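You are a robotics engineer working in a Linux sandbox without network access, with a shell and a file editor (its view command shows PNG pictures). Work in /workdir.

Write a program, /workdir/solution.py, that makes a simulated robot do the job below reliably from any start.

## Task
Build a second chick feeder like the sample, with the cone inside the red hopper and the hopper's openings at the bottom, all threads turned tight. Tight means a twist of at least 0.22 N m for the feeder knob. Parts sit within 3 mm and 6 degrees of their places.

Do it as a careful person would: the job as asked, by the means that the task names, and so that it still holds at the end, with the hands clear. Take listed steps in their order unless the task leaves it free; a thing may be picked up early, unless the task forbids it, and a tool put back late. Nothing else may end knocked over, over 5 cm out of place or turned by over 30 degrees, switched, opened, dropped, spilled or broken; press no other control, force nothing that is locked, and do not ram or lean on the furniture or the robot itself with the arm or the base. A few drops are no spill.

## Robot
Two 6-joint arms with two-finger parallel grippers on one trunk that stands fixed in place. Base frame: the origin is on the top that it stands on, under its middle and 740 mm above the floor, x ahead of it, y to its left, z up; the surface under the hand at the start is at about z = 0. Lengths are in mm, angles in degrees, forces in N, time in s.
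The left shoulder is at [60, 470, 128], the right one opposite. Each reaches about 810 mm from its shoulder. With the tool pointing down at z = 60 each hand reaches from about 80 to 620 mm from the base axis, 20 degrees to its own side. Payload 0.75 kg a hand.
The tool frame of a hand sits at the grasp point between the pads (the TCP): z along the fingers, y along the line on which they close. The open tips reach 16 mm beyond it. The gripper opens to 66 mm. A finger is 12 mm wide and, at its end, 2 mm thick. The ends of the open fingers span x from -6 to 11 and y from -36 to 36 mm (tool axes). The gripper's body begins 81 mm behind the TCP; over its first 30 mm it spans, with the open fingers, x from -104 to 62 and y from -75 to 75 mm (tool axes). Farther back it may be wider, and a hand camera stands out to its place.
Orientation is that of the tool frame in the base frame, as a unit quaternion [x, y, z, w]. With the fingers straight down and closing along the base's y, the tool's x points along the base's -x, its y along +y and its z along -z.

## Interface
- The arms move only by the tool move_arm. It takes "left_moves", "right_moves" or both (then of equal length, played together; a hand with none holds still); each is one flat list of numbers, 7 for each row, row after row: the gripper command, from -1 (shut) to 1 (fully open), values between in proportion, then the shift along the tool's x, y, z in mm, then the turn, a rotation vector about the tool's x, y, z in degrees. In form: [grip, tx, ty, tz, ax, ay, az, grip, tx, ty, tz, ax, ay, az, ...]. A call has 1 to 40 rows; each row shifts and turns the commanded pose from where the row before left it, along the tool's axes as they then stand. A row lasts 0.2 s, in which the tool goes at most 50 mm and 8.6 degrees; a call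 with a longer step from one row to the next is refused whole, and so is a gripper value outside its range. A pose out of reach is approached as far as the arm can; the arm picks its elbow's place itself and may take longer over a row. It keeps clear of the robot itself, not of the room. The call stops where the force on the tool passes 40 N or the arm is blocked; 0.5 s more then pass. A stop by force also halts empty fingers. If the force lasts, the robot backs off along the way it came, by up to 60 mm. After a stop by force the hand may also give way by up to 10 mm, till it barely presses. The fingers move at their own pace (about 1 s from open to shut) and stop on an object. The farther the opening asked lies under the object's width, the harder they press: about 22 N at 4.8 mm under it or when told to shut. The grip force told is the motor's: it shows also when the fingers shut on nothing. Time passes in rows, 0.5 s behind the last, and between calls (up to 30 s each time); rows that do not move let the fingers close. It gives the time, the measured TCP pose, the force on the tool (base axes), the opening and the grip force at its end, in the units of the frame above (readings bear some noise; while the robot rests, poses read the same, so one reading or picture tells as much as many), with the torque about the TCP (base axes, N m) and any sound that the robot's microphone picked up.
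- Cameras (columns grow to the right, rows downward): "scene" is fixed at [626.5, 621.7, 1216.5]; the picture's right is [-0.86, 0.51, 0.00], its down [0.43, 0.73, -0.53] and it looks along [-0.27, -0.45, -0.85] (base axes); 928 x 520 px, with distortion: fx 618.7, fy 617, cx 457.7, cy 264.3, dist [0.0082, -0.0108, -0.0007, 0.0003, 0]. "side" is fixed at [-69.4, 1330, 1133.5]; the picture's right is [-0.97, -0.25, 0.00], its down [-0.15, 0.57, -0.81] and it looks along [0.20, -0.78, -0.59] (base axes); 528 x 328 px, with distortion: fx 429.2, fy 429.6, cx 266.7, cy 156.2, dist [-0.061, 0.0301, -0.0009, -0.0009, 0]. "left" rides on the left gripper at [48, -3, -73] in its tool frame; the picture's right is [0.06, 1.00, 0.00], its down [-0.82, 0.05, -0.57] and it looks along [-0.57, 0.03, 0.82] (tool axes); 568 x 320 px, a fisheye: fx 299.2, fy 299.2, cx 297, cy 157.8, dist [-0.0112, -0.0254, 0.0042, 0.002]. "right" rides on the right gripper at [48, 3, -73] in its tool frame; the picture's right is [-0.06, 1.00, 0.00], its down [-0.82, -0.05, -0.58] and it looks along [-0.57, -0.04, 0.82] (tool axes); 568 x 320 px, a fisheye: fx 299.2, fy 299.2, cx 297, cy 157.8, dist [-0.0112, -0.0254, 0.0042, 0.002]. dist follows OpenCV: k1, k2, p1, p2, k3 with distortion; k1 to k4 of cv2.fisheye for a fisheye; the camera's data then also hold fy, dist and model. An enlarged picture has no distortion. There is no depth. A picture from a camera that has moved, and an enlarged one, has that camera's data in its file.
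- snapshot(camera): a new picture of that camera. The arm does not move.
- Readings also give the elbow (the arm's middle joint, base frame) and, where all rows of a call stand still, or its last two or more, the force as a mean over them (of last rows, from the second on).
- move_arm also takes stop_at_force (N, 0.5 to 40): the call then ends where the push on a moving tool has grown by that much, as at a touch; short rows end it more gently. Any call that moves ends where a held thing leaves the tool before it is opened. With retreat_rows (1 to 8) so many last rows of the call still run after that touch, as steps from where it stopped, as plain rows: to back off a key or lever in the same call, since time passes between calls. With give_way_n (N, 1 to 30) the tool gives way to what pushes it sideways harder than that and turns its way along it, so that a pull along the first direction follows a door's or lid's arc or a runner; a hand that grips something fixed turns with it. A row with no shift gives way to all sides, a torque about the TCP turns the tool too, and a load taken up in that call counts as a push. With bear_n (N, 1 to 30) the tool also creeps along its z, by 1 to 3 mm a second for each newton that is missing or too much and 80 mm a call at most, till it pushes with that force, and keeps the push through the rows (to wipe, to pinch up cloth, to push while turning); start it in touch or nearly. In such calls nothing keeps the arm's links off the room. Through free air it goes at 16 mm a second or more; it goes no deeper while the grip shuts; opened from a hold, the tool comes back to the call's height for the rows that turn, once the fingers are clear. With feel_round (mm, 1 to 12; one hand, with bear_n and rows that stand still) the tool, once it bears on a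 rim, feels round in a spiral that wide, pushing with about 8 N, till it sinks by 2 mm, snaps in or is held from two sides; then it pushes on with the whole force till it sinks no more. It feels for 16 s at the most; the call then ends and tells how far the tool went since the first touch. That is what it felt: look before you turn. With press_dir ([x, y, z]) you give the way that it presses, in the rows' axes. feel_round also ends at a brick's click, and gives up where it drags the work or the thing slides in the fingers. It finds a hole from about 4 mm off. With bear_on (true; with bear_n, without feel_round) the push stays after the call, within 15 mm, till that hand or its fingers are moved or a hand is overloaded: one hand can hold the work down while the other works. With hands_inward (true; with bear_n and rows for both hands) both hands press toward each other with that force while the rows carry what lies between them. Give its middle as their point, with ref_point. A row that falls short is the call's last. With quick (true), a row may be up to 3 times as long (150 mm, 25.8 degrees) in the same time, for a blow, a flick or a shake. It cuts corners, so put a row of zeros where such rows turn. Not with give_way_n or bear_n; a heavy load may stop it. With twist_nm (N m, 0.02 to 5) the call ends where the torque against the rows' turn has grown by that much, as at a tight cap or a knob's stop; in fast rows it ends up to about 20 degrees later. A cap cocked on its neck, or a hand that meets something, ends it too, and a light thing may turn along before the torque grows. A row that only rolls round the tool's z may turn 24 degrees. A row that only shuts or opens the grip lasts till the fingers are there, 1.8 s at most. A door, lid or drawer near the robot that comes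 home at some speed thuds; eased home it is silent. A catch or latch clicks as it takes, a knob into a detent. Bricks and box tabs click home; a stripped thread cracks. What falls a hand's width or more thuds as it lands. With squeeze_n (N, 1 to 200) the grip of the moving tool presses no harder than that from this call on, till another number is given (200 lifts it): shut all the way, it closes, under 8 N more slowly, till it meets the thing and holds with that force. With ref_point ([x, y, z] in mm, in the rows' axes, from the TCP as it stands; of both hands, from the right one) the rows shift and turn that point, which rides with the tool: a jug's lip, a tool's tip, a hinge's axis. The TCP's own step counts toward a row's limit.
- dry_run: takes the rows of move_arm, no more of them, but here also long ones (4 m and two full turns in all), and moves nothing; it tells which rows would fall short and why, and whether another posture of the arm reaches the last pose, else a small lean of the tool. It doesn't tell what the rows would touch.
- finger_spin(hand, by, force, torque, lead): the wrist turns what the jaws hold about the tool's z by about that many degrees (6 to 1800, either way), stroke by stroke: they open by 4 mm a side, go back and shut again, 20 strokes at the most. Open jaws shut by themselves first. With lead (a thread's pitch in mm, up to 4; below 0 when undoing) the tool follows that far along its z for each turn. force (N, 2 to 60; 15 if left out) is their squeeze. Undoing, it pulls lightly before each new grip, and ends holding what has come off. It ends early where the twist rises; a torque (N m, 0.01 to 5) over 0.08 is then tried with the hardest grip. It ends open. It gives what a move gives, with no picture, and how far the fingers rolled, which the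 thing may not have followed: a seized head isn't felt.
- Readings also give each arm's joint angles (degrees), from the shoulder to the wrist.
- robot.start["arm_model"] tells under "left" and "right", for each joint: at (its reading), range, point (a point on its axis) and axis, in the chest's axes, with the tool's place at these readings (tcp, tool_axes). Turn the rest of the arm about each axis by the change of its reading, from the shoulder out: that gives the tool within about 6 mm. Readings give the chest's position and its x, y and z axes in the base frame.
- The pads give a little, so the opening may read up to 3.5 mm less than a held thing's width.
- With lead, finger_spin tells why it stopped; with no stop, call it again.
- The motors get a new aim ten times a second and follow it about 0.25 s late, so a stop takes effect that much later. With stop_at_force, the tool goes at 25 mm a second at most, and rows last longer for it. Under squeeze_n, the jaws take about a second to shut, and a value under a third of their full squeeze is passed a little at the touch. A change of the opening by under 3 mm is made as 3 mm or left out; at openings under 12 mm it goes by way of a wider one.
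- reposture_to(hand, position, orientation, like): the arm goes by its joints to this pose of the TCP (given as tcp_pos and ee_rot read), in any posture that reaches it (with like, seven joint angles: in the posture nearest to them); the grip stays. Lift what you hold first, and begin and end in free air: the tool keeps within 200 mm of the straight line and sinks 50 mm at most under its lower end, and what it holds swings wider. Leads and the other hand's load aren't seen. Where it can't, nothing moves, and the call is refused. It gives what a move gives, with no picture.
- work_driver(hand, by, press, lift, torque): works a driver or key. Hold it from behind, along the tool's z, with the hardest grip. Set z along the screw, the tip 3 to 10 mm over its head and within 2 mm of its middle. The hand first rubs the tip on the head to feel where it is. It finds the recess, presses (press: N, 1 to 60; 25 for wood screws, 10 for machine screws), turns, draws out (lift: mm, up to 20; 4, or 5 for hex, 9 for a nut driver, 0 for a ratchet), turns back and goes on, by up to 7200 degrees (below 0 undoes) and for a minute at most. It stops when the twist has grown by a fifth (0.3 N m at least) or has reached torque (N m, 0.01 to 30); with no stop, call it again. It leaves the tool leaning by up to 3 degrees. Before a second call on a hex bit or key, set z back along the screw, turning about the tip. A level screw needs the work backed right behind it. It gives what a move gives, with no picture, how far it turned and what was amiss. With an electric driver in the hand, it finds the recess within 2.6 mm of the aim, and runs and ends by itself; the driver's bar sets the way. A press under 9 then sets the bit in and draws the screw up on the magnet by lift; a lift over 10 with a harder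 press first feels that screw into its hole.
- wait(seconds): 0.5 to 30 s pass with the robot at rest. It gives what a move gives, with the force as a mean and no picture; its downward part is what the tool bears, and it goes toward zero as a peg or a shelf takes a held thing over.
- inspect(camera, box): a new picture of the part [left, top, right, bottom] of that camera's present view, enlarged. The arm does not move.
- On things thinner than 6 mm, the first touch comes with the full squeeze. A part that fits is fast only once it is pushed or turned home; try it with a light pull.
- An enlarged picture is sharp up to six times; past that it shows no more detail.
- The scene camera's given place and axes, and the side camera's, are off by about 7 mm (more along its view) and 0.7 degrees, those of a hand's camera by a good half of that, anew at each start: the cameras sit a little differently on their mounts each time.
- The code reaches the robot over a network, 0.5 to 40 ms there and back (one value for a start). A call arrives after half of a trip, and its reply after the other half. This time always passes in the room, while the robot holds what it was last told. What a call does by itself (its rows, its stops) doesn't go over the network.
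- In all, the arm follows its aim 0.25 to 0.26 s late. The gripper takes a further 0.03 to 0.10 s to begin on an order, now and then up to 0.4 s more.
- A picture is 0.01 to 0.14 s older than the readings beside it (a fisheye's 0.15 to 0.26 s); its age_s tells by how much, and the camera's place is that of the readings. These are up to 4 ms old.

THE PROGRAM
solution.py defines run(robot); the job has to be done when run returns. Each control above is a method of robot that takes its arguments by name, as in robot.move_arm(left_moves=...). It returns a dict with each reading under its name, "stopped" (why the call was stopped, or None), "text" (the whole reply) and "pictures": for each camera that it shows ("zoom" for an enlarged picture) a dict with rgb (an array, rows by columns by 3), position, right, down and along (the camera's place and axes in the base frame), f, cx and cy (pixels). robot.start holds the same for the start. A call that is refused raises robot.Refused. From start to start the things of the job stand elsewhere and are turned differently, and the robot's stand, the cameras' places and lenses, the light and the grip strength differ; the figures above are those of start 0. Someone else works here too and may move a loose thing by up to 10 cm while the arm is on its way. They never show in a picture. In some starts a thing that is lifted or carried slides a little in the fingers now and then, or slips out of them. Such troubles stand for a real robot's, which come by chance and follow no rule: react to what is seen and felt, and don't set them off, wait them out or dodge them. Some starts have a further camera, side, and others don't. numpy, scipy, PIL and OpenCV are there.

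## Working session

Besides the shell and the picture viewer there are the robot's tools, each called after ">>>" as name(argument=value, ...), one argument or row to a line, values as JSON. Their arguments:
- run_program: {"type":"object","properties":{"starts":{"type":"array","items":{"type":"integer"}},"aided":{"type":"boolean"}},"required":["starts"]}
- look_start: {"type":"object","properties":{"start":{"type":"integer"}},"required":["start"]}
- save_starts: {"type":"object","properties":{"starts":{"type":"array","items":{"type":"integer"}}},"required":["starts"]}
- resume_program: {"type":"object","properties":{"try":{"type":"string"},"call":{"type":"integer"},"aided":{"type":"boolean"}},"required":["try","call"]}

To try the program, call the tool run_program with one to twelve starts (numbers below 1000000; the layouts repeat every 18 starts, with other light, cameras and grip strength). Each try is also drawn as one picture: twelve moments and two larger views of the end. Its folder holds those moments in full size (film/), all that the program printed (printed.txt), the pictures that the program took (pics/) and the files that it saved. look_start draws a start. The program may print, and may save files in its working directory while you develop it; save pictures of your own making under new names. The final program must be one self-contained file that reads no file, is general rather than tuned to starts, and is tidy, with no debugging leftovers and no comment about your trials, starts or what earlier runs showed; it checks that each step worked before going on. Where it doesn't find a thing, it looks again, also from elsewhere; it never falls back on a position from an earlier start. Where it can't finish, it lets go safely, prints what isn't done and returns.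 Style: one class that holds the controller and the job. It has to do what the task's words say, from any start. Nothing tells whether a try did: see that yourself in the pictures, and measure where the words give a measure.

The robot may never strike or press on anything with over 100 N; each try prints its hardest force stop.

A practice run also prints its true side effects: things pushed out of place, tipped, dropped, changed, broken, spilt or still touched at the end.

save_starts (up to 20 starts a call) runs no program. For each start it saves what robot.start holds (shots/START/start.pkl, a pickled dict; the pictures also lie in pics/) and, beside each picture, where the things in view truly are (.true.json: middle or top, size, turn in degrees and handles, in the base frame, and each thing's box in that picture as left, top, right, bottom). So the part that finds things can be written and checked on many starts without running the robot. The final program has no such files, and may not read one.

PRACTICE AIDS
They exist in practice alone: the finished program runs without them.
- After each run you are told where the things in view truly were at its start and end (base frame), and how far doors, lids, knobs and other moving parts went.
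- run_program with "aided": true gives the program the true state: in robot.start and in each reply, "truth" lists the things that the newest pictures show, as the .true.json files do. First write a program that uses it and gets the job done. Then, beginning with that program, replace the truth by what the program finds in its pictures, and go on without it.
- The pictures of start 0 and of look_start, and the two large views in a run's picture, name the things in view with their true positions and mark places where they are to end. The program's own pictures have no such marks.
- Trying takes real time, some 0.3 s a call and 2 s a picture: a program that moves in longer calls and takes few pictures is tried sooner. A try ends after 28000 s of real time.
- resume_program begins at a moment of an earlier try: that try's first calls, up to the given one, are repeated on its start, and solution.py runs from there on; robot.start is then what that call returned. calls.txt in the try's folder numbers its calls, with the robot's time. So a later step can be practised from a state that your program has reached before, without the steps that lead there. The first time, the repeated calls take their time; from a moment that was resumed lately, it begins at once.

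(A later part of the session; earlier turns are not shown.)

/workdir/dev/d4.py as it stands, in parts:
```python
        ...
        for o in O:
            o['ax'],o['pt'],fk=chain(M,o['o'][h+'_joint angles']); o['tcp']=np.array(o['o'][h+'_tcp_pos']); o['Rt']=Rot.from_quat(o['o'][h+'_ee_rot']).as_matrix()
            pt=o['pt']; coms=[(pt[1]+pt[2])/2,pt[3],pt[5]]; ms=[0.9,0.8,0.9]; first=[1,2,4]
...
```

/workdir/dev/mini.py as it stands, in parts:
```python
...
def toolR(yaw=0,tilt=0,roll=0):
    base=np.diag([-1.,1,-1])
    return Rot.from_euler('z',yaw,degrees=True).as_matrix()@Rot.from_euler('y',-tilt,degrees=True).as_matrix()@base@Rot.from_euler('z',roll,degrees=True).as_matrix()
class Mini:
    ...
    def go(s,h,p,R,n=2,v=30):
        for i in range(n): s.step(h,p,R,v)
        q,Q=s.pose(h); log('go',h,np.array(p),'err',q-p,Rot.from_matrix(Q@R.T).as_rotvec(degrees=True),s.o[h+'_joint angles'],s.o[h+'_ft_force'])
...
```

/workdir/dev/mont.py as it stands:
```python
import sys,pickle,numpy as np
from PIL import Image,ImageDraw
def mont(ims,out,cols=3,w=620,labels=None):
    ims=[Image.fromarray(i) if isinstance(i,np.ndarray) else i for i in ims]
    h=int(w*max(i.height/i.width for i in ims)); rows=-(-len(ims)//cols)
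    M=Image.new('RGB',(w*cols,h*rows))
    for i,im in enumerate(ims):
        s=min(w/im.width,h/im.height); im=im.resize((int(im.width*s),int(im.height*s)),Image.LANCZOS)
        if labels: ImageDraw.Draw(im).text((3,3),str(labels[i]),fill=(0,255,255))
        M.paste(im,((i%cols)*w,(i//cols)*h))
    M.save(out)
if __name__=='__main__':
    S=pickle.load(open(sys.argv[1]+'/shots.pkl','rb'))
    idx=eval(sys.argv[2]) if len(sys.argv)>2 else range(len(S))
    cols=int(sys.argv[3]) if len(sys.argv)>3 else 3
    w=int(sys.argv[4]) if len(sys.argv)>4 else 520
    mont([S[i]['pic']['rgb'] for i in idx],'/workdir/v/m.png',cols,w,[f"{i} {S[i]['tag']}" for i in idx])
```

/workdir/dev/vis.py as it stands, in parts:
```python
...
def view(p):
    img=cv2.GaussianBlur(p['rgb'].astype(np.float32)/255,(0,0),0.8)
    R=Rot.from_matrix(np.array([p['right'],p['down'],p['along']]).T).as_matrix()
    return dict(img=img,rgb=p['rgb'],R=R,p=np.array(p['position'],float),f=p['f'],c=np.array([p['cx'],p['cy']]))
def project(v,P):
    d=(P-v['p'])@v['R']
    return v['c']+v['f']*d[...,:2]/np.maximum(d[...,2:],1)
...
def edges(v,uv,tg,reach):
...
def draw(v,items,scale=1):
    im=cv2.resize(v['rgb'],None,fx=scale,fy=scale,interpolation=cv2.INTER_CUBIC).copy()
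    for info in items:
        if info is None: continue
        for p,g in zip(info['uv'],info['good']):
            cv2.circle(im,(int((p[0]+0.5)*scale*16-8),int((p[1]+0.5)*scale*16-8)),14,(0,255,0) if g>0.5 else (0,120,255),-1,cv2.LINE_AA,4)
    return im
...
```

View /workdir/v/m.png

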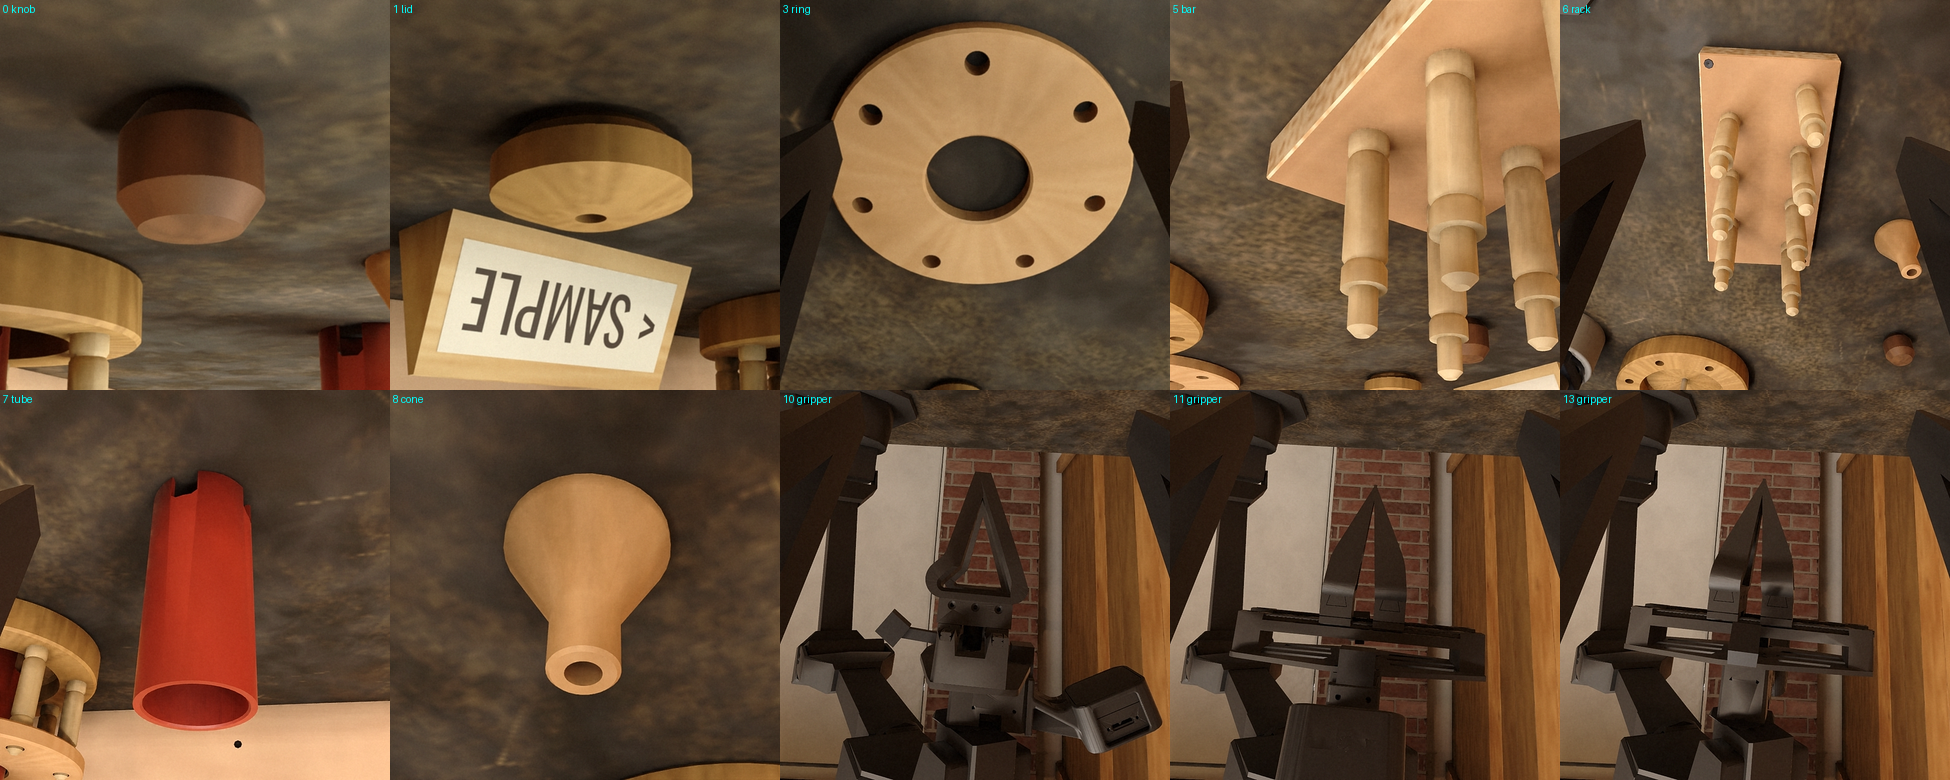

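```bash
cd /workdir; cat > dev/f1.py <<'E'
from vis import *
import pickle
from mont import mont
from scipy.optimize import least_squares
# finger: outer(+x) line point, tip outer corner, tip inner +x corner, tip inner -x corner, inner(-x) line point ; y measured from the inner tip face
def model(x):
    xa,xb,th,ox,oy,ix,iy,g=x
    return np.array([[xa+ox*45,g+th+oy*45,16-45],[xa,g+th,16],[xa,g,16],[xb,g,16],[xb-ix*45,g+iy*45,16-45]])
def pts(x,w):
    M=model(x); P=[];T=[]
    for s in(1,-1):
        Q=(M+[0,w/2,0])*[1,s,1]
        for i,n in((0,30),(1,2),(2,10),(3,30)):
            u=(np.arange(n)+.5)/n
            if i==2: u=.1+.8*u
            P.append(Q[i]+u[:,None]*(Q[i+1]-Q[i])); T.append(np.tile((Q[i+1]-Q[i])/np.linalg.norm(Q[i+1]-Q[i]),(n,1)))
    return np.vstack(P),np.vstack(T)
G=[]
for r in('runs/008_start14','runs/008_start16'):
    S=pickle.load(open(r+'/shots.pkl','rb'))
    for h in('left','right'):
        g=[]
        for s in S:
            if s['tag']=='finger' and s['cam']==h and s['o'][h+'_grip_width']>5:
                v=view(s['pic']); Rt=Rot.from_quat(s['o'][h+'_ee_rot']).as_matrix(); v['R']=Rt.T@v['R']; v['p']=Rt.T@(v['p']-s['o'][h+'_tcp_pos']); v['w']=s['o'][h+'_grip_width']; g.append(v)
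        G.append(g); print(h,g[0]['p'],g[0]['R'].T.round(4).tolist())
def proj(v,P,d): return project({**v,'p':v['p']+d[:3],'R':Rot.from_rotvec(d[3:],degrees=True).as_matrix()@v['R']},P)
x=np.array([5,-5,2,.35,.4,.35,.09,0.]); D=np.zeros((4,6))
def score(g,x,d,reach):
    t=0
    for v in g:
        P,T=pts(x,v['w']); uv=proj(v,P,d); tg=proj(v,P+.1*T,d)-uv; tg/=np.linalg.norm(tg,axis=1,keepdims=True)
        n,off,mag=edges(v,uv,tg,reach); t+=np.clip(mag,0,.05).max(1)[(P[:,2]>0)].mean()
    return t
for k,g in enumerate(G):
    C=[np.array([a,b,c,0,0,0.]) for a in range(-9,10,2) for b in range(-8,9,2) for c in range(-12,13,3)]
    D[k]=max(C,key=lambda d:score(g,x,d,5)); print(D[k])
for it,reach in enumerate((14,12,10,8,6,4,3,3)):
    obs=[]
    for k,g in enumerate(G):
        for v in g:
            P,T=pts(x,v['w']); uv=proj(v,P,D[k]); tg=proj(v,P+.1*T,D[k])-uv; tg/=np.linalg.norm(tg,axis=1,keepdims=True)
            n,off,mag=edges(v,uv,tg,reach); j=mag.argmax(1); i=np.arange(len(P)); ok=(uv>5).all(1)&(uv<560).all(1)
            obs.append((k,v,uv+n*off[i,j][:,None],n,np.clip((mag[i,j]-.01)/.05,0,1)*ok))
    def res(y):
        d=y[8:].reshape(4,6)
        return np.concatenate([((proj(v,pts(y[:8],v['w'])[0],d[k])-q)*n).sum(1)*w for k,v,q,n,w in obs]+[(d/[8,8,8,.2,.2,.2]).ravel(),[(y[0]+y[1])/.1]])
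    s=least_squares(res,np.r_[x,D.ravel()],loss='soft_l1',f_scale=.5); x=s.x[:8]; D=s.x[8:].reshape(4,6)
print(x.round(3).tolist(),'\n',D,np.sqrt(np.mean(s.fun**2)))
mont([draw(v,[dict(uv=proj(v,pts(x,v['w'])[0],D[k]),good=w)]) for k,v,q,n,w in obs][1::3],'v/m.png',4,480)
E
python3 dev/f1.py
```

```text
left [ 47.66  -3.4  -72.14] [[0.0571, 0.9984, 0.0012], [-0.8158, 0.0473, -0.5764], [-0.5755, 0.0319, 0.8171]]
right [ 48.05   1.51 -73.67] [[-0.0598, 0.9982, 0.0019], [-0.818, -0.0479, -0.5732], [-0.5721, -0.0358, 0.8194]]
left [ 46.12  -3.76 -70.38] [[0.0622, 0.9981, -0.0005], [-0.8165, 0.0506, -0.5752], [-0.574, 0.0362, 0.818]]
right [ 47.99   1.88 -73.45] [[-0.0585, 0.9983, -0.0003], [-0.817, -0.0481, -0.5746], [-0.5736, -0.0334, 0.8184]]
[ 3. -2. -3.  0.  0.  0.]
[-5.  2.  6.  0.  0.  0.]
[ 9.  0. -9.  0.  0.  0.]
[1. 0. 0. 0. 0. 0.]
[5.008, -5.008, 1.53, 0.196, 0.442, 0.366, 0.102, -0.2] 
 [[ 1.17 -2.73 -3.67  0.02  0.15 -0.64]
 [-6.6   0.14  7.08 -0.57 -0.05 -0.45]
 [ 7.26 -0.66 -7.55 -0.11  0.03 -0.32]
 [ 0.88  1.03 -1.71  0.19 -0.15 -0.07]] 0.6226674738371482
```

View /workdir/v/m.png

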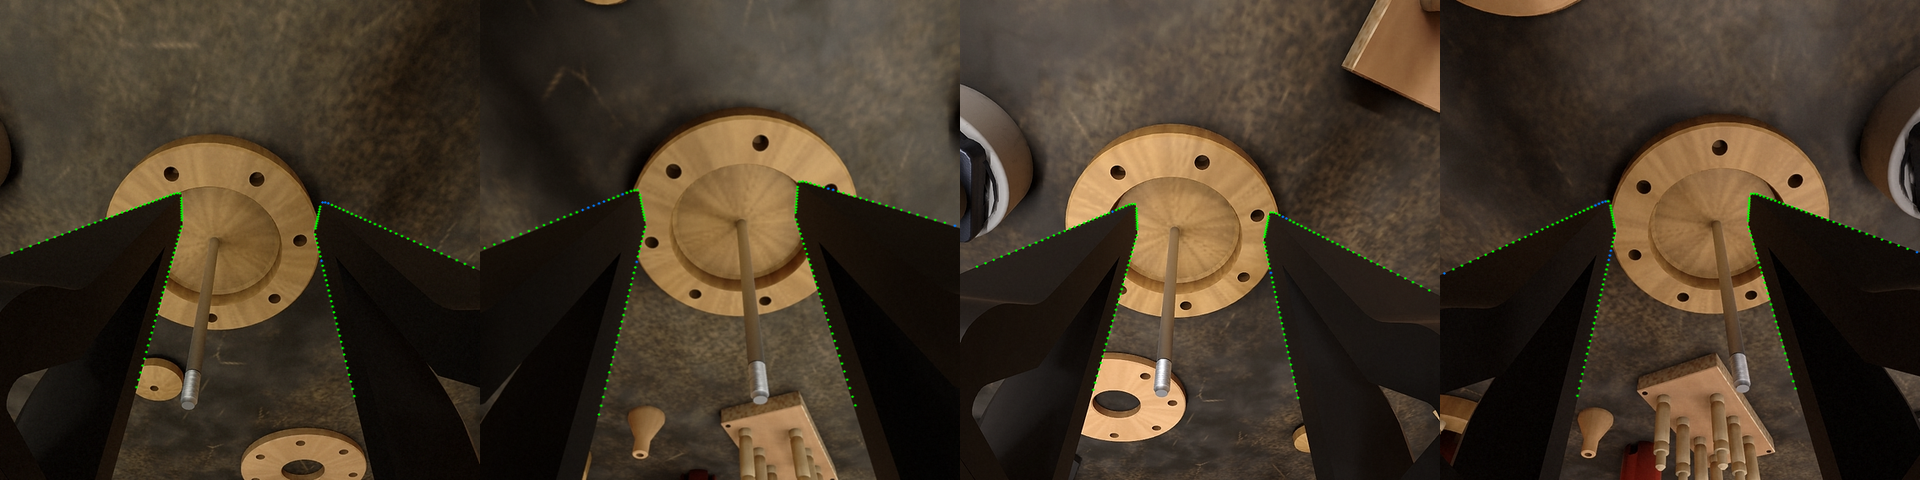

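```bash
cd /workdir; mkdir -p src; cat > dev/kin.py <<'E'
import numpy as np
from scipy.spatial.transform import Rotation
UPPER_ARM, FOREARM, WRIST_TO_TCP = 306.0, 300.0, 200.0
WRIST_TO_TOOL = np.array([[0.0, 0, 1], [0, 1, 0], [-1, 0, 0]])
def frame(rotation=np.eye(3), position=(0, 0, 0)):
    pose = np.eye(4); pose[:3, :3], pose[:3, 3] = rotation, position
    return pose
def euler(axes, angles): return Rotation.from_euler(axes, angles, degrees=True).as_matrix()
def forward(shoulder, joints):
    azimuth, rise, bend = joints[:3]
    forearm = euler("ZY", [azimuth, bend - rise])
    tool = forearm @ euler("XYX", joints[3:]) @ WRIST_TO_TOOL
    wrist = shoulder + UPPER_ARM * euler("ZY", [azimuth, -rise])[:, 0] + FOREARM * forearm[:, 0]
    return frame(tool, wrist + WRIST_TO_TCP * tool[:, 2])
def backward(shoulder, pose):
    x, y, z = pose[:3, 3] - WRIST_TO_TCP * pose[:3, 2] - shoulder
    span = np.sqrt(x * x + y * y + z * z)
    bend = np.arccos(np.clip((span**2 - UPPER_ARM**2 - FOREARM**2) / (2 * UPPER_ARM * FOREARM), -1, 1))
    rise = np.arctan2(z, np.hypot(x, y)) + np.arctan2(FOREARM * np.sin(bend), UPPER_ARM + FOREARM * np.cos(bend))
    arm = np.degrees([np.arctan2(y, x), rise, bend])
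    wrist = euler("ZY", [arm[0], arm[2] - arm[1]]).T @ pose[:3, :3] @ WRIST_TO_TOOL.T
    return np.r_[arm, Rotation.from_matrix(wrist).as_euler("XYX", degrees=True)]
E
cat > dev/e5.py <<'E'
def run(robot):
    m=Mini(robot); rs=np.random.default_rng(1); out=[]
    h='left'; S=np.array([60,470,128.])
    m.go('right',[300,-350,280],toolR(0),1)
    p,R=m.pose(h); cmd=frame(R,p)
    def rows(Ts):
        nonlocal cmd
        r=[]
        for T in Ts:
            D=np.linalg.inv(cmd)@T; r+=[1,*D[:3,3],*Rot.from_matrix(D[:3,:3]).as_rotvec(degrees=True)]; cmd=T
        m.o=robot.move_arm(left_moves=[float(x) for x in r]); p,R=m.pose(h)
        out.append(dict(qc=backward(S,cmd),qm=backward(S,frame(R,p)),cmd=cmd,T=frame(R,p),q=m.o['left_joint angles'],F=m.o['left_ft_force'],M=m.o['left_moment'],tag=tag,t=m.o['clock']))
    def far(T):
        a,b=backward(S,cmd),backward(S,T); rows([forward(S,a+(b-a)*u) for u in np.linspace(0,1,16)[1:]]+[T])
    for base in(frame(toolR(-70,0),[220,30,230]),frame(toolR(-50,30),[400,50,250])):
        tag='far'; far(base)
        for i in range(30):
            tag='step'; T=frame(base[:3,:3],base[:3,3]+rs.normal(size=3)*3); rows([T,T])
        for i in range(12):
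            tag='dither'; T=frame(base[:3,:3],base[:3,3]+rs.normal(size=3)*3); q=backward(S,T)
            rows([forward(S,q+a*np.array([1,1,1,1,1,1])) for k in(.5,-.42,.35,-.28,.22,-.16,.1,-.05) for a in(k,k)]+[T,T])
        T=cmd.copy()
        for i in range(14):
            tag='down'; T=frame(T[:3,:3],T[:3,3]+[0,0,-1.5]); rows([T,T])
        for i in range(14):
            tag='side'; T=frame(T[:3,:3],T[:3,3]+[.5,.25,0]); rows([T,T])
    pickle.dump(out,open('play.pkl','wb'))
E
cat dev/mini.py dev/kin.py dev/e5.py > solution.py
python3 - <<'E'
import sys,pickle; sys.path.insert(0,'/workdir/dev')
from kin import *
np.set_printoptions(suppress=True,precision=2)
s=pickle.load(open('/workdir/shots/0/start.pkl','rb'))
for h in('left','right'):
    S=np.array(s['arm_model'][h]['point'][1])+s['chest position']; T=frame(Rotation.from_quat(s[h+'_ee_rot']).as_matrix(),s[h+'_tcp_pos'])
    q=backward(S,T); print(q,s[h+'_joint angles'],np.abs(forward(S,q)-T).max())
from mont import mont
mont([pickle.load(open(f'/workdir/shots/{i}/start.pkl','rb'))['pictures']['scene']['rgb'] for i in range(18)],'/workdir/v/m.png',6,320)
E
```

```text
[-55.94  39.72  21.74   0.04 109.06 -55.59] [55.9, 39.1, 0.0, 32.9, 0.0, 109.1, 55.6] 2.2737367544323206e-13
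[ 49.76  74.15  60.98   0.05 103.81  49.43] [49.8, 4.7, 0.0, 72.2, 0.0, 103.9, 49.5] 2.8421709430404007e-13
```

>>> run_program(
  starts=[14,35],
  aided=true,
)

```text
start 14: the program ran to its end; ended at 214 s after 143 calls; force stops 0; side effects: none; picture: runs/009_start14/film.png
truly, at the start (base frame, mm): feeder dish middle [217.0, 8.0, 83.0], turned -17.0 degrees; guard bar middle [313.0, 425.0, 51.0], turned -90.0 degrees; guard bar middle [313.0, 375.0, 51.0], turned -90.0 degrees; guard bar middle [313.0, 325.0, 51.0], turned -90.0 degrees; guard bar middle [313.0, 275.0, 51.0], turned -90.0 degrees; guard bar middle [257.0, 400.0, 51.0], turned -90.0 degrees; guard bar middle [257.0, 350.0, 51.0], turned -90.0 degrees; guard bar middle [257.0, 300.0, 51.0], turned -90.0 degrees; spreader cone middle [427.0, 229.0, 24.0], turned -145.0 degrees; guard ring middle [466.0, -274.0, 6.0], turned 72.0 degrees; hopper tube middle [436.0, 404.0, 63.0], turned 108.0 degrees; hopper lid middle [227.0, -180.0, 12.0], turned 116.0 degrees; feeder knob middle [456.0, -46.0, 16.0], turned -166.0 degrees; sample feeder middle [620.0, 240.0, 91.0], turned -80.0 degrees; sample sign middle [610.0, 10.0, 30.0], turned -94.0 degrees
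truly, at the end (base frame, mm): feeder dish middle [217.0, 8.0, 83.0], turned -17.0 degrees; guard bar middle [313.0, 425.0, 51.0], turned -90.0 degrees; guard bar middle [313.0, 375.0, 51.0], turned -90.0 degrees; guard bar middle [313.0, 325.0, 51.0], turned -90.0 degrees; guard bar middle [313.0, 275.0, 51.0], turned -90.0 degrees; guard bar middle [257.0, 400.0, 51.0], turned -90.0 degrees; guard bar middle [257.0, 350.0, 51.0], turned -90.0 degrees; guard bar middle [257.0, 300.0, 51.0], turned -90.0 degrees; spreader cone middle [427.0, 229.0, 24.0], turned -145.0 degrees; guard ring middle [466.0, -274.0, 6.0], turned 72.0 degrees; hopper tube middle [436.0, 404.0, 63.0], turned 108.0 degrees; hopper lid middle [227.0, -180.0, 12.0], turned 116.0 degrees; feeder knob middle [456.0, -46.0, 16.0], turned -166.0 degrees; sample sign middle [610.0, 10.0, 30.0], turned -94.0 degrees; sample feeder middle [620.0, 240.0, 91.0], turned -80.0 degrees

start 35: the program ran to its end; ended at 219 s after 143 calls; force stops 0; side effects: none; picture: runs/009_start35/film.png
truly, at the start (base frame, mm): feeder dish middle [298.0, -1.0, 83.0], turned -178.0 degrees; guard bar middle [263.0, 375.0, 51.0], turned -90.0 degrees; guard bar middle [263.0, 325.0, 51.0], turned -90.0 degrees; guard bar middle [263.0, 275.0, 51.0], turned -90.0 degrees; guard bar middle [263.0, 225.0, 51.0], turned -90.0 degrees; guard bar middle [207.0, 350.0, 51.0], turned -90.0 degrees; guard bar middle [207.0, 300.0, 51.0], turned -90.0 degrees; guard bar middle [207.0, 250.0, 51.0], turned -90.0 degrees; spreader cone middle [384.0, 210.0, 24.0], turned -145.0 degrees; guard ring middle [149.0, -273.0, 6.0], turned 144.0 degrees; hopper tube middle [399.0, 348.0, 63.0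], turned 174.0 degrees; hopper lid middle [489.0, -231.0, 12.0], turned 140.0 degrees; feeder knob middle [477.0, 11.0, 16.0], turned -91.0 degrees; sample sign middle [560.0, -40.0, 30.0], turned -94.0 degrees; sample feeder middle [570.0, 190.0, 91.0], turned -80.0 degrees; barn red tin middle [648.0, 213.0, 573.0], turned -82.0 degrees
truly, at the end (base frame, mm): feeder dish middle [298.0, -1.0, 83.0], turned -178.0 degrees; guard bar middle [263.0, 375.0, 51.0], turned -90.0 degrees; guard bar middle [263.0, 325.0, 51.0], turned -90.0 degrees; guard bar middle [263.0, 275.0, 51.0], turned -90.0 degrees; guard bar middle [263.0, 225.0, 51.0], turned -90.0 degrees; guard bar middle [207.0, 350.0, 51.0], turned -90.0 degrees; guard bar middle [207.0, 300.0, 51.0], turned -90.0 degrees; guard bar middle [207.0, 250.0, 51.0], turned -90.0 degrees; spreader cone middle [384.0, 210.0, 24.0], turned -145.0 degrees; guard ring middle [149.0, -273.0, 6.0], turned 144.0 degrees; hopper tube middle [399.0, 348.0, 63.0], turned 174.0 degrees; hopper lid middle [489.0, -231.0, 12.0], turned 140.0 degrees; feeder knob middle [477.0, 11.0, 16.0], turned -91.0 degrees; sample sign middle [560.0, -40.0, 30.0], turned -94.0 degrees; sample feeder middle [570.0, 190.0, 91.0], turned -80.0 degrees; barn red tin middle [648.0, 213.0, 573.0], turned -82.0 degrees
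```

View /workdir/v/m.png

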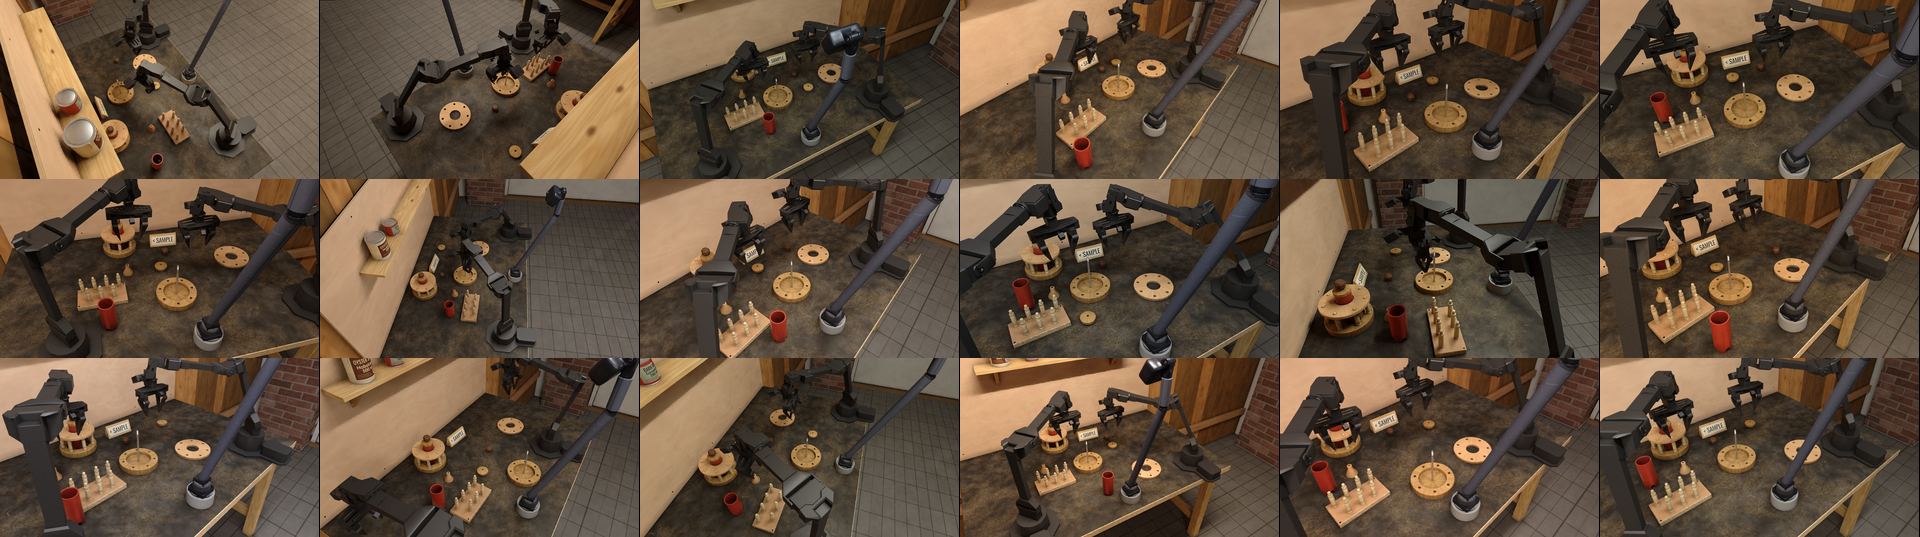

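```bash
cd /workdir; python3 - <<'E'
import pickle,numpy as np
np.set_printoptions(suppress=True,precision=2,linewidth=200)
import matplotlib; matplotlib.use('Agg'); import matplotlib.pyplot as plt
fig,ax=plt.subplots(2,6,figsize=(19,6))
for k,r in enumerate(('009_start14','009_start35')):
    O=pickle.load(open(f'runs/{r}/play.pkl','rb'))
    qc=np.array([o['qc'] for o in O]); qm=np.array([o['qm'] for o in O]); tag=np.array([o['tag'] for o in O]); d=np.diff(qm,axis=0,prepend=qm[:1])
    for j in range(6):
        for t,c in(('step','b'),('dither','r'),('down','g'),('side','k')):
            for half,mk in((np.arange(len(O))<71,'o'),(np.arange(len(O))>=71,'x')):
                m=(tag==t)&half; ax[k,j].plot(d[m,j],(qc-qm)[m,j],c+mk,ms=3)
        ax[k,j].grid()
    e=np.array([o['cmd'][:3,3]-o['T'][:3,3] for o in O])
    for t in('step','dither','down','side'):
        for half in(np.arange(len(O))<71,np.arange(len(O))>=71):
            m=(tag==t)&half; print(r,t,e[m].mean(0),e[m].std(0),'F',np.array([o['F'] for o in O])[m].std(0))
plt.tight_layout(); plt.savefig('v/m.png',dpi=90)
E
```

```text
Traceback (most recent call last):
  File "<stdin>", line 3, in <module>
ModuleNotFoundError: No module named 'matplotlib'
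```

View /workdir/v/m.png

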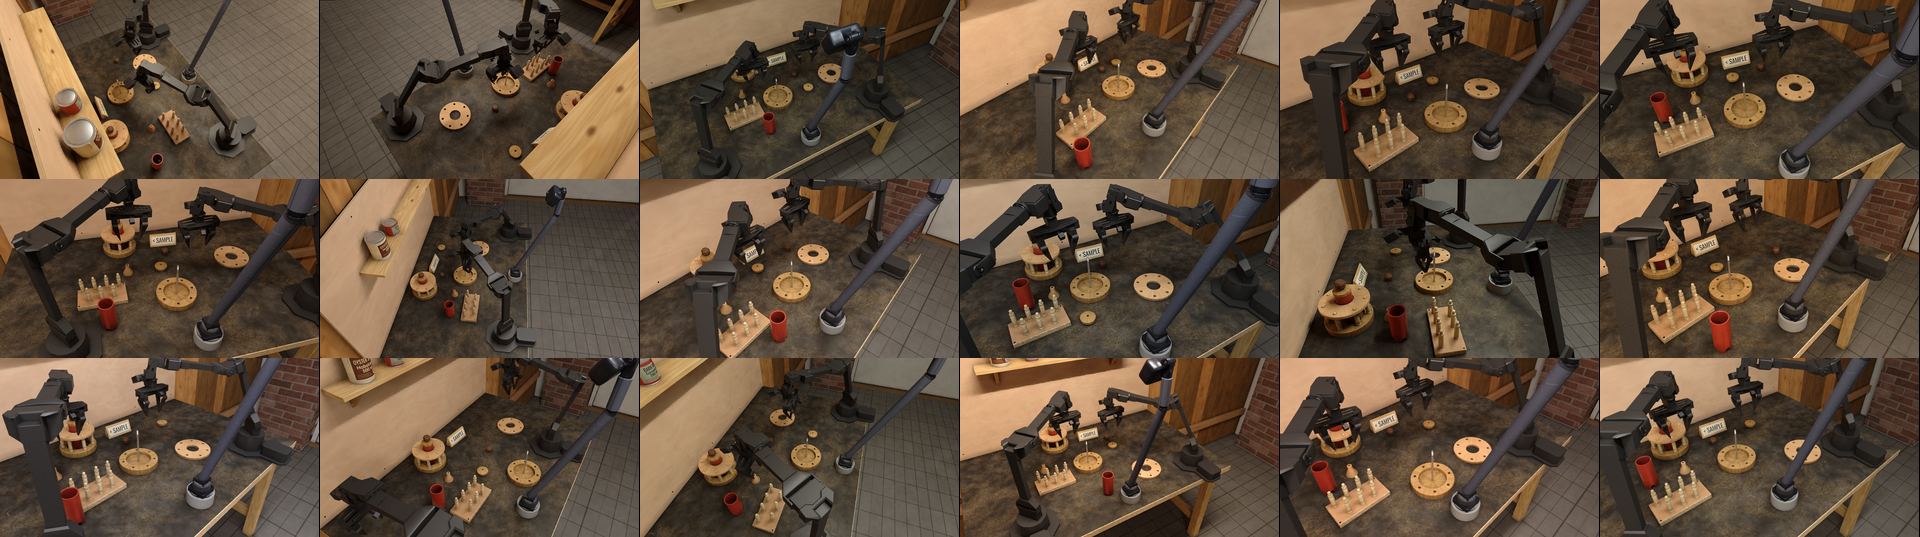

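```bash
cd /workdir; python3 - <<'E'
import pickle,numpy as np
np.set_printoptions(suppress=True,precision=2,linewidth=200)
for k,r in enumerate(('009_start14','009_start35')):
    O=pickle.load(open(f'runs/{r}/play.pkl','rb'))
    qc=np.array([o['qc'] for o in O]); qm=np.array([o['qm'] for o in O]); tag=np.array([o['tag'] for o in O]); d=np.diff(qm,axis=0,prepend=qm[:1]); L=qc-qm
    e=np.array([o['cmd'][:3,3]-o['T'][:3,3] for o in O])
    for half in(np.arange(len(O))<71,np.arange(len(O))>=71):
        m=(tag=='step')&half
        up=np.array([L[m&(d[:,j]>.08),j].mean() if (m&(d[:,j]>.08)).any() else np.nan for j in range(6)]); dn=np.array([L[m&(d[:,j]<-.08),j].mean() if (m&(d[:,j]<-.08)).any() else np.nan for j in range(6)])
        sd=np.array([L[m&(d[:,j]>.08),j].std() if (m&(d[:,j]>.08)).any() else np.nan for j in range(6)])
        print(r,'b',(up-dn)/2,'mid',(up+dn)/2,'sd',sd)
        m=(tag=='dither')&half; print('    dither',L[m].mean(0),L[m].std(0))
        for t in('step','dither','down','side'):
            m=(tag==t)&half; print('   ',t,e[m].mean(0),e[m].std(0),'F',np.array([o['F'] for o in O])[m].std(0))
print(np.c_[e,L][43:57]); print(np.diff([o['t'] for o in O])[:40:6])
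E
```

```text
009_start14 b [ 0.13  0.21  0.38 -0.05  0.14  0.13] mid [ 0.19  0.71 -0.11 -0.7   0.07  0.13] sd [0.07 0.51 0.32 0.02 0.21 0.23]
    dither [ 0.23  0.56  0.1  -0.82 -0.08  0.17] [0.06 0.29 0.34 0.13 0.2  0.14]
    step [-1.08  1.01  4.91] [1.18 1.65 4.06] F [1.22 3.91 1.72]
    dither [-1.19  0.55  4.04] [0.6  0.61 2.48] F [0.99 2.47 0.94]
    down [-2.06  1.64  7.68] [0.22 0.43 0.49] F [0.47 0.92 0.61]
    side [-1.44  1.34  8.53] [0.32 0.27 0.48] F [0.49 1.09 0.88]
009_start14 b [0.14 0.42 0.42 0.04 0.18 0.11] mid [ 0.01  0.69  0.56 -0.59 -0.51 -0.01] sd [0.03 0.58 0.14 0.06 0.14 0.18]
    dither [ 0.1   0.47  0.09 -0.62 -0.14  0.29] [0.11 0.33 0.26 0.14 0.2  0.16]
    step [-2.23 -0.48  4.05] [1.57 1.21 4.06] F [2.5  2.94 1.78]
    dither [-1.29 -0.04  3.98] [0.92 0.58 2.25] F [0.83 1.   0.57]
    down [ 0.1   0.02 -0.06] [0.18 0.22 1.69] F [1.03 0.83 0.57]
    side [ 1.82 -0.13  1.84] [0.64 0.29 0.09] F [0.74 0.83 0.59]
009_start35 b [ 0.07  0.43  0.3  -0.06  0.14  0.1 ] mid [ 0.15  0.99  0.61 -0.46 -0.45  0.24] sd [0.14 0.56 0.35 0.04 0.17 0.18]
    dither [ 0.15  0.69  0.28 -0.51 -0.35  0.18] [0.06 0.34 0.29 0.13 0.18 0.14]
    step [-0.48  1.51  4.92] [1.36 1.64 4.13] F [1.5  4.15 1.91]
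    dither [-0.73  0.46  4.22] [0.73 0.89 2.72] F [1.05 2.35 1.35]
    down [-1.54  1.72  6.38] [0.25 0.41 0.92] F [0.67 1.19 0.62]
    side [-0.79  2.32  7.42] [0.45 0.16 0.2 ] F [0.47 0.59 0.63]
009_start35 b [ 0.06  0.61  0.51 -0.    0.18  0.09] mid [-0.01  0.62  0.45 -0.28 -0.63  0.09] sd [0.07 0.48 0.39 0.06 0.15 0.2 ]
    dither [ 0.02  0.49  0.2  -0.22 -0.45  0.02] [0.09 0.32 0.36 0.17 0.3  0.19]
    step [-1.14 -0.6   4.73] [1.7  1.67 4.56] F [2.78 3.42 1.83]
    dither [-0.53 -0.2   3.94] [0.76 0.71 2.42] F [1.48 1.8  1.04]
    down [ 0.02  0.31 -1.47] [0.35 0.31 1.79] F [0.84 0.82 0.67]
    side [ 1.23 -0.59  2.04] [0.34 0.45 0.1 ] F [1.09 1.48 0.97]
[[-1.15  1.04  5.6   0.06  0.95  0.39 -0.34 -0.37 -0.04]
 [-1.35  1.74  5.    0.08  0.93  0.48 -0.37 -0.23 -0.02]
 [-1.45  1.54  5.5   0.06  0.88  0.31 -0.37 -0.1  -0.03]
 [-1.45  1.64  6.6   0.08  1.01  0.3  -0.4  -0.12 -0.02]
 [-1.35  1.54  7.3   0.1   1.1   0.31 -0.43 -0.2   0.  ]
 [-1.15  1.04  8.    0.07  1.04  0.08 -0.37 -0.12 -0.02]
 [-1.35  1.34  6.5   0.09  1.09  0.43 -0.43 -0.34 -0.  ]
 [-1.65  1.94  6.3   0.07  1.12  0.53 -0.4  -0.24 -0.02]
 [-1.85  2.44  4.8   0.05  1.15  0.86 -0.37 -0.38 -0.03]
 [-1.85  2.44  5.6   0.06  1.27  0.89 -0.4  -0.45 -0.02]
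 [-1.55  1.84  7.    0.09  1.22  0.55 -0.43 -0.32  0.  ]
 [-1.65  1.74  7.    0.07  1.21  0.53 -0.43 -0.31 -0.01]
 [-1.75  1.74  7.4   0.03  1.29  0.58 -0.37 -0.38 -0.04]
 [-1.95  2.04  6.7   0.05  1.31  0.74 -0.43 -0.43 -0.03]]
[1.  1.  0.9 0.9 1.  4.1 4.1]
```

```bash
cd /workdir; python3 - <<'E'
import pickle,numpy as np
np.set_printoptions(suppress=True,precision=2,linewidth=200)
O=pickle.load(open(f'runs/009_start14/play.pkl','rb'))
qc=np.array([o['qc'] for o in O]); qm=np.array([o['qm'] for o in O]); c=np.array([o['cmd'][:3,3] for o in O]); m=np.array([o['T'][:3,3] for o in O]); F=np.array([o['F'] for o in O])
for i in range(1,25): print(i,'dc',(c[i]-c[i-1]).round(1),'dm',(m[i]-m[i-1]).round(1),'e',(c[i]-m[i]).round(1),'F',F[i],'dqc',(qc[i]-qc[i-1])[[0,1,2,4]],'dqm',(qm[i]-qm[i-1])[[0,1,2,4]])
E
```

```text
1 dc [1.  2.5 1. ] dm [ 0.  -0.1  0. ] e [-0.2  1.6  1.8] F [ 0.6 -1.2  1.1] dqc [ 0.22  0.46  0.53 -0.07] dqm [-0.   -0.02 -0.04  0.01]
2 dc [-4.9  0.3  0.3] dm [-2.1  1.1 -3.6] e [-3.   0.7  5.7] F [ 1.3 -3.3  2. ] dqc [-0.56  0.47  0.67 -0.2 ] dqm [-0.16  0.13  0.91 -0.27]
3 dc [ 2.3 -1.  -0.2] dm [0.  0.1 0. ] e [-0.7 -0.4  5.5] F [-0.1  0.5 -1.4] dqc [ 0.23 -0.42 -0.61  0.19] dqm [ 0.    0.02  0.04 -0.01]
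4 dc [ 2.5 -1.7  0.5] dm [ 0.7 -1.7  4.9] e [ 1.1 -0.3  1.1] F [-2.   4.5 -2. ] dqc [ 0.22 -0.64 -1.11  0.48] dqm [-0.01 -0.07 -1.06  0.32]
5 dc [-3.1 -0.6 -3.1] dm [-0.1 -1.  -0.5] e [-1.9  0.1 -1.4] F [ 0.  -1.2  1.5] dqc [-0.38  0.26  1.01 -0.75] dqm [-0.04 -0.07 -0.01 -0.22]
6 dc [4.  0.6 0.6] dm [ 0.7  0.7 -1.1] e [1.4 0.  0.2] F [-1.2  3.7 -1. ] dqc [ 0.49 -0.23 -0.47  0.24] dqm [ 0.13 -0.07  0.1   0.08]
7 dc [-4.1 -0.9  0.9] dm [-1.1 -0.6  0. ] e [-1.6 -0.3  1.1] F [ 0.8  2.4 -0.6] dqc [-0.51  0.11 -0.    0.11] dqm [-0.15 -0.05 -0.08  0.03]
8 dc [1.5 4.7 3. ] dm [ 0.7  0.8 -0.8] e [-0.8  3.6  4.9] F [ 0.5 -2.8  0.6] dqc [0.37 0.85 0.76 0.09] dqm [ 0.06 -0.04  0.1   0.09]
9 dc [-7.3 -9.5 -3.5] dm [-7.2 -4.9  0.9] e [-0.9 -1.1  0.5] F [-0.2  4.7 -1.8] dqc [-1.23 -1.53 -1.73  0.2 ] dqm [-1.01 -0.33 -0.7   0.06]
10 dc [6.9 6.3 1.2] dm [ 7.2  3.9 -2.4] e [-1.3  1.3  4.1] F [ 0.4 -4.5  1.6] dqc [ 1.05  0.89  1.19 -0.3 ] dqm [ 0.98 -0.08  0.35  0.14]
11 dc [ 7.6 -4.  -1.8] dm [ 6.8 -2.8  2.1] e [-0.4  0.2  0.2] F [-1.4  5.1 -2.2] dqc [ 0.7  -1.57 -2.15  0.58] dqm [ 0.68 -1.09 -2.14  0.73]
12 dc [-0.2  5.3  3.1] dm [ 0.4  1.9 -2.8] e [-1.1  3.5  6.1] F [ 2.3 -4.4  2.3] dqc [ 0.2   1.16  1.25 -0.09] dqm [0.12 0.03 0.6  0.  ]
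13 dc [-7.7 -6.9 -1.5] dm [-7.  -2.7 -0.1] e [-1.7 -0.6  4.7] F [-0.5  2.9 -1.4] dqc [-1.17 -0.92 -1.18  0.26] dqm [-0.91 -0.03 -0.03  0.01]
14 dc [ 1.9  1.3 -2.6] dm [ 0.4 -0.6 -0.8] e [-0.3  1.2  3. ] F [ 0.7 -3.4  2.3] dqc [ 0.27  0.26  0.91 -0.65] dqm [ 0.    0.08  0.29 -0.46]
15 dc [-0.5  0.8  1.8] dm [0. 0. 0.] e [-0.8  2.1  4.7] F [ 0.8 -2.8  1. ] dqc [-0.03  0.18 -0.06  0.23] dqm [0. 0. 0. 0.]
16 dc [ 0.5  2.9 -1.2] dm [ 0.1  1.6 -5.9] e [-0.4  3.4  9.4] F [ 1.2 -5.9  2.2] dqc [ 0.18  0.72  1.38 -0.66] dqm [ 0.09 -0.13  0.94 -0.24]
17 dc [1.5 2.6 2.5] dm [1.3 2.4 2.2] e [-0.2  3.6  9.7] F [ 1.1 -5.5  1.3] dqc [0.28 0.38 0.12 0.26] dqm [ 0.26  0.53  0.41 -0.05]
18 dc [-4.2 -0.5 -2.5] dm [-2.2  0.8 -2.7] e [-2.3  2.3  9.9] F [ 2.3 -6.1  2.1] dqc [-0.51  0.35  1.03 -0.68] dqm [-0.23  0.33  1.06 -0.56]
19 dc [ 5.1 -5.4  4.2] dm [ 2.2 -1.8 13.3] e [ 0.6 -1.3  0.8] F [-1.6  6.  -2.7] dqc [ 0.36 -1.94 -3.9   1.96] dqm [ 0.19 -0.14 -2.8   1.51]
20 dc [-2.7 -0.5 -3.7] dm [-0.1 -1.2 -1.3] e [-2.  -0.6 -1.5] F [ 0.3 -1.1  1.9] dqc [-0.33  0.28  1.17 -0.89] dqm [-0.08  0.01  0.26 -0.51]
21 dc [ 0.2  4.6 -2. ] dm [ -0.7   1.8 -10.4] e [-1.   2.1  6.9] F [ 2.2 -4.4  1.4] dqc [ 0.22  1.16  2.23 -1.07] dqm [-0.01  0.03  2.07 -1.05]
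22 dc [-3.5 -0.2  1.5] dm [-1.8  0.  -0.9] e [-2.7  1.9  9.3] F [ 1.5 -4.9  1.5] dqc [-0.41  0.19 -0.01  0.19] dqm [-0.19 -0.04  0.11  0.1 ]
23 dc [ 4.   1.7 -3.5] dm [ 1.9  0.4 -3.4] e [-0.6  3.2  9.2] F [ 1.7 -6.9  1.9] dqc [ 0.54  0.18  0.97 -0.79] dqm [ 0.22 -0.09  0.51 -0.44]
24 dc [0.1 1.4 4.1] dm [0.2 1.6 1.4] e [-0.7  3.  11.8] F [ 0.7 -3.3 -0.8] dqc [ 0.07  0.17 -0.51  0.68] dqm [0.09 0.32 0.23 0.08]
```

```bash
cd /workdir; python3 - <<'E'
import pickle,numpy as np
from scipy.optimize import least_squares
np.set_printoptions(suppress=True,precision=2,linewidth=200)
for r in('009_start14','009_start35'):
    O=pickle.load(open(f'runs/{r}/play.pkl','rb'))
    qc=np.array([o['qc'] for o in O]); qm=np.array([o['qm'] for o in O]); tag=np.array([o['tag'] for o in O]); n=np.arange(len(O))
    for half in(n<71,n>=71):
        i=n[half&(tag!='far')&(tag!='dither')]; out=[]
        for j in(0,1,2,3,4,5):
            L=(qc-qm)[i,j]
            f=lambda x:np.clip(qc[i,j]-qm[i-1,j],x[0],x[1])-L
            s=least_squares(f,np.percentile(L,[20,80])); out.append([(s.x[1]-s.x[0])/2,s.x.mean(),s.fun.std()])
        out=np.array(out); print(r,'b',out[:,0],'mid',out[:,1],'res',out[:,2])
O=pickle.load(open(f'runs/009_start14/play.pkl','rb'))
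qc=np.array([o['qc'] for o in O]); qm=np.array([o['qm'] for o in O])
for j in(1,2,4): print(j,[(round(a,2),round(b,2)) for a,b in zip((qc[1:31,j]-qm[:30,j]).tolist(),(qc-qm)[1:31,j].tolist())])
E
```

```text
009_start14 b [0.15 0.83 0.4  0.18 0.15 0.23] mid [ 0.19  0.61 -0.13 -0.87  0.15  0.19] res [0.05 0.09 0.21 0.04 0.15 0.06]
009_start14 b [0.23 0.79 0.55 0.11 0.25 0.31] mid [ 0.08  0.69  0.43 -0.63 -0.42  0.14] res [0.08 0.06 0.25 0.07 0.19 0.13]
009_start35 b [0.1  0.75 0.46 0.03 0.12 0.23] mid [ 0.15  0.93  0.52 -0.43 -0.37  0.19] res [0.09 0.08 0.22 0.05 0.16 0.08]
009_start35 b [0.09 0.89 0.58 0.24 0.28 0.26] mid [-0.04  0.69  0.3  -0.11 -0.43  0.07] res [0.07 0.08 0.31 0.12 0.22 0.12]
1 [(0.25, 0.27), (0.74, 0.61), (0.19, 0.17), (-0.47, -0.4), (-0.14, -0.07), (-0.3, -0.23), (-0.12, -0.07), (0.79, 0.82), (-0.71, -0.38), (0.52, 0.59), (-0.97, 0.11), (1.28, 1.24), (0.32, 0.35), (0.61, 0.53), (0.71, 0.71), (1.43, 1.55), (1.93, 1.41), (1.76, 1.42), (-0.52, -0.38), (-0.1, -0.1), (1.06, 1.03), (1.21, 1.25), (1.43, 1.53), (1.7, 1.38), (1.26, 1.32), (0.3, 0.13), (0.04, 0.13), (-0.55, -0.06), (1.36, 1.48), (1.41, 1.35)]
2 [(0.04, 0.08), (0.75, -0.16), (-0.77, -0.8), (-1.92, -0.86), (0.15, 0.16), (-0.3, -0.4), (-0.4, -0.33), (0.44, 0.34), (-1.39, -0.69), (0.5, 0.15), (-2.0, 0.15), (1.4, 0.8), (-0.39, -0.35), (0.56, 0.27), (0.21, 0.21), (1.59, 0.65), (0.77, 0.35), (1.38, 0.32), (-3.57, -0.77), (0.4, 0.13), (2.36, 0.29), (0.29, 0.17), (1.15, 0.64), (0.13, -0.11), (-0.62, -0.34), (-0.94, -0.56), (-2.02, -0.34), (-0.29, -0.27), (1.65, 0.67), (-0.09, -0.01)]
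4 [(0.25, 0.24), (0.04, 0.3), (0.49, 0.51), (0.98, 0.66), (-0.09, 0.13), (0.37, 0.29), (0.4, 0.37), (0.46, 0.37), (0.57, 0.51), (0.21, 0.07), (0.65, -0.08), (-0.16, -0.17), (0.09, 0.08), (-0.57, -0.11), (0.12, 0.12), (-0.54, -0.29), (-0.03, 0.02), (-0.66, -0.1), (1.86, 0.35), (-0.54, -0.03), (-1.1, -0.05), (0.14, 0.04), (-0.75, -0.31), (0.38, 0.3), (0.69, 0.21), (-0.21, 0.07), (1.44, 0.17), (-0.57, -0.15), (-0.66, -0.31), (0.37, -0.08)]
```

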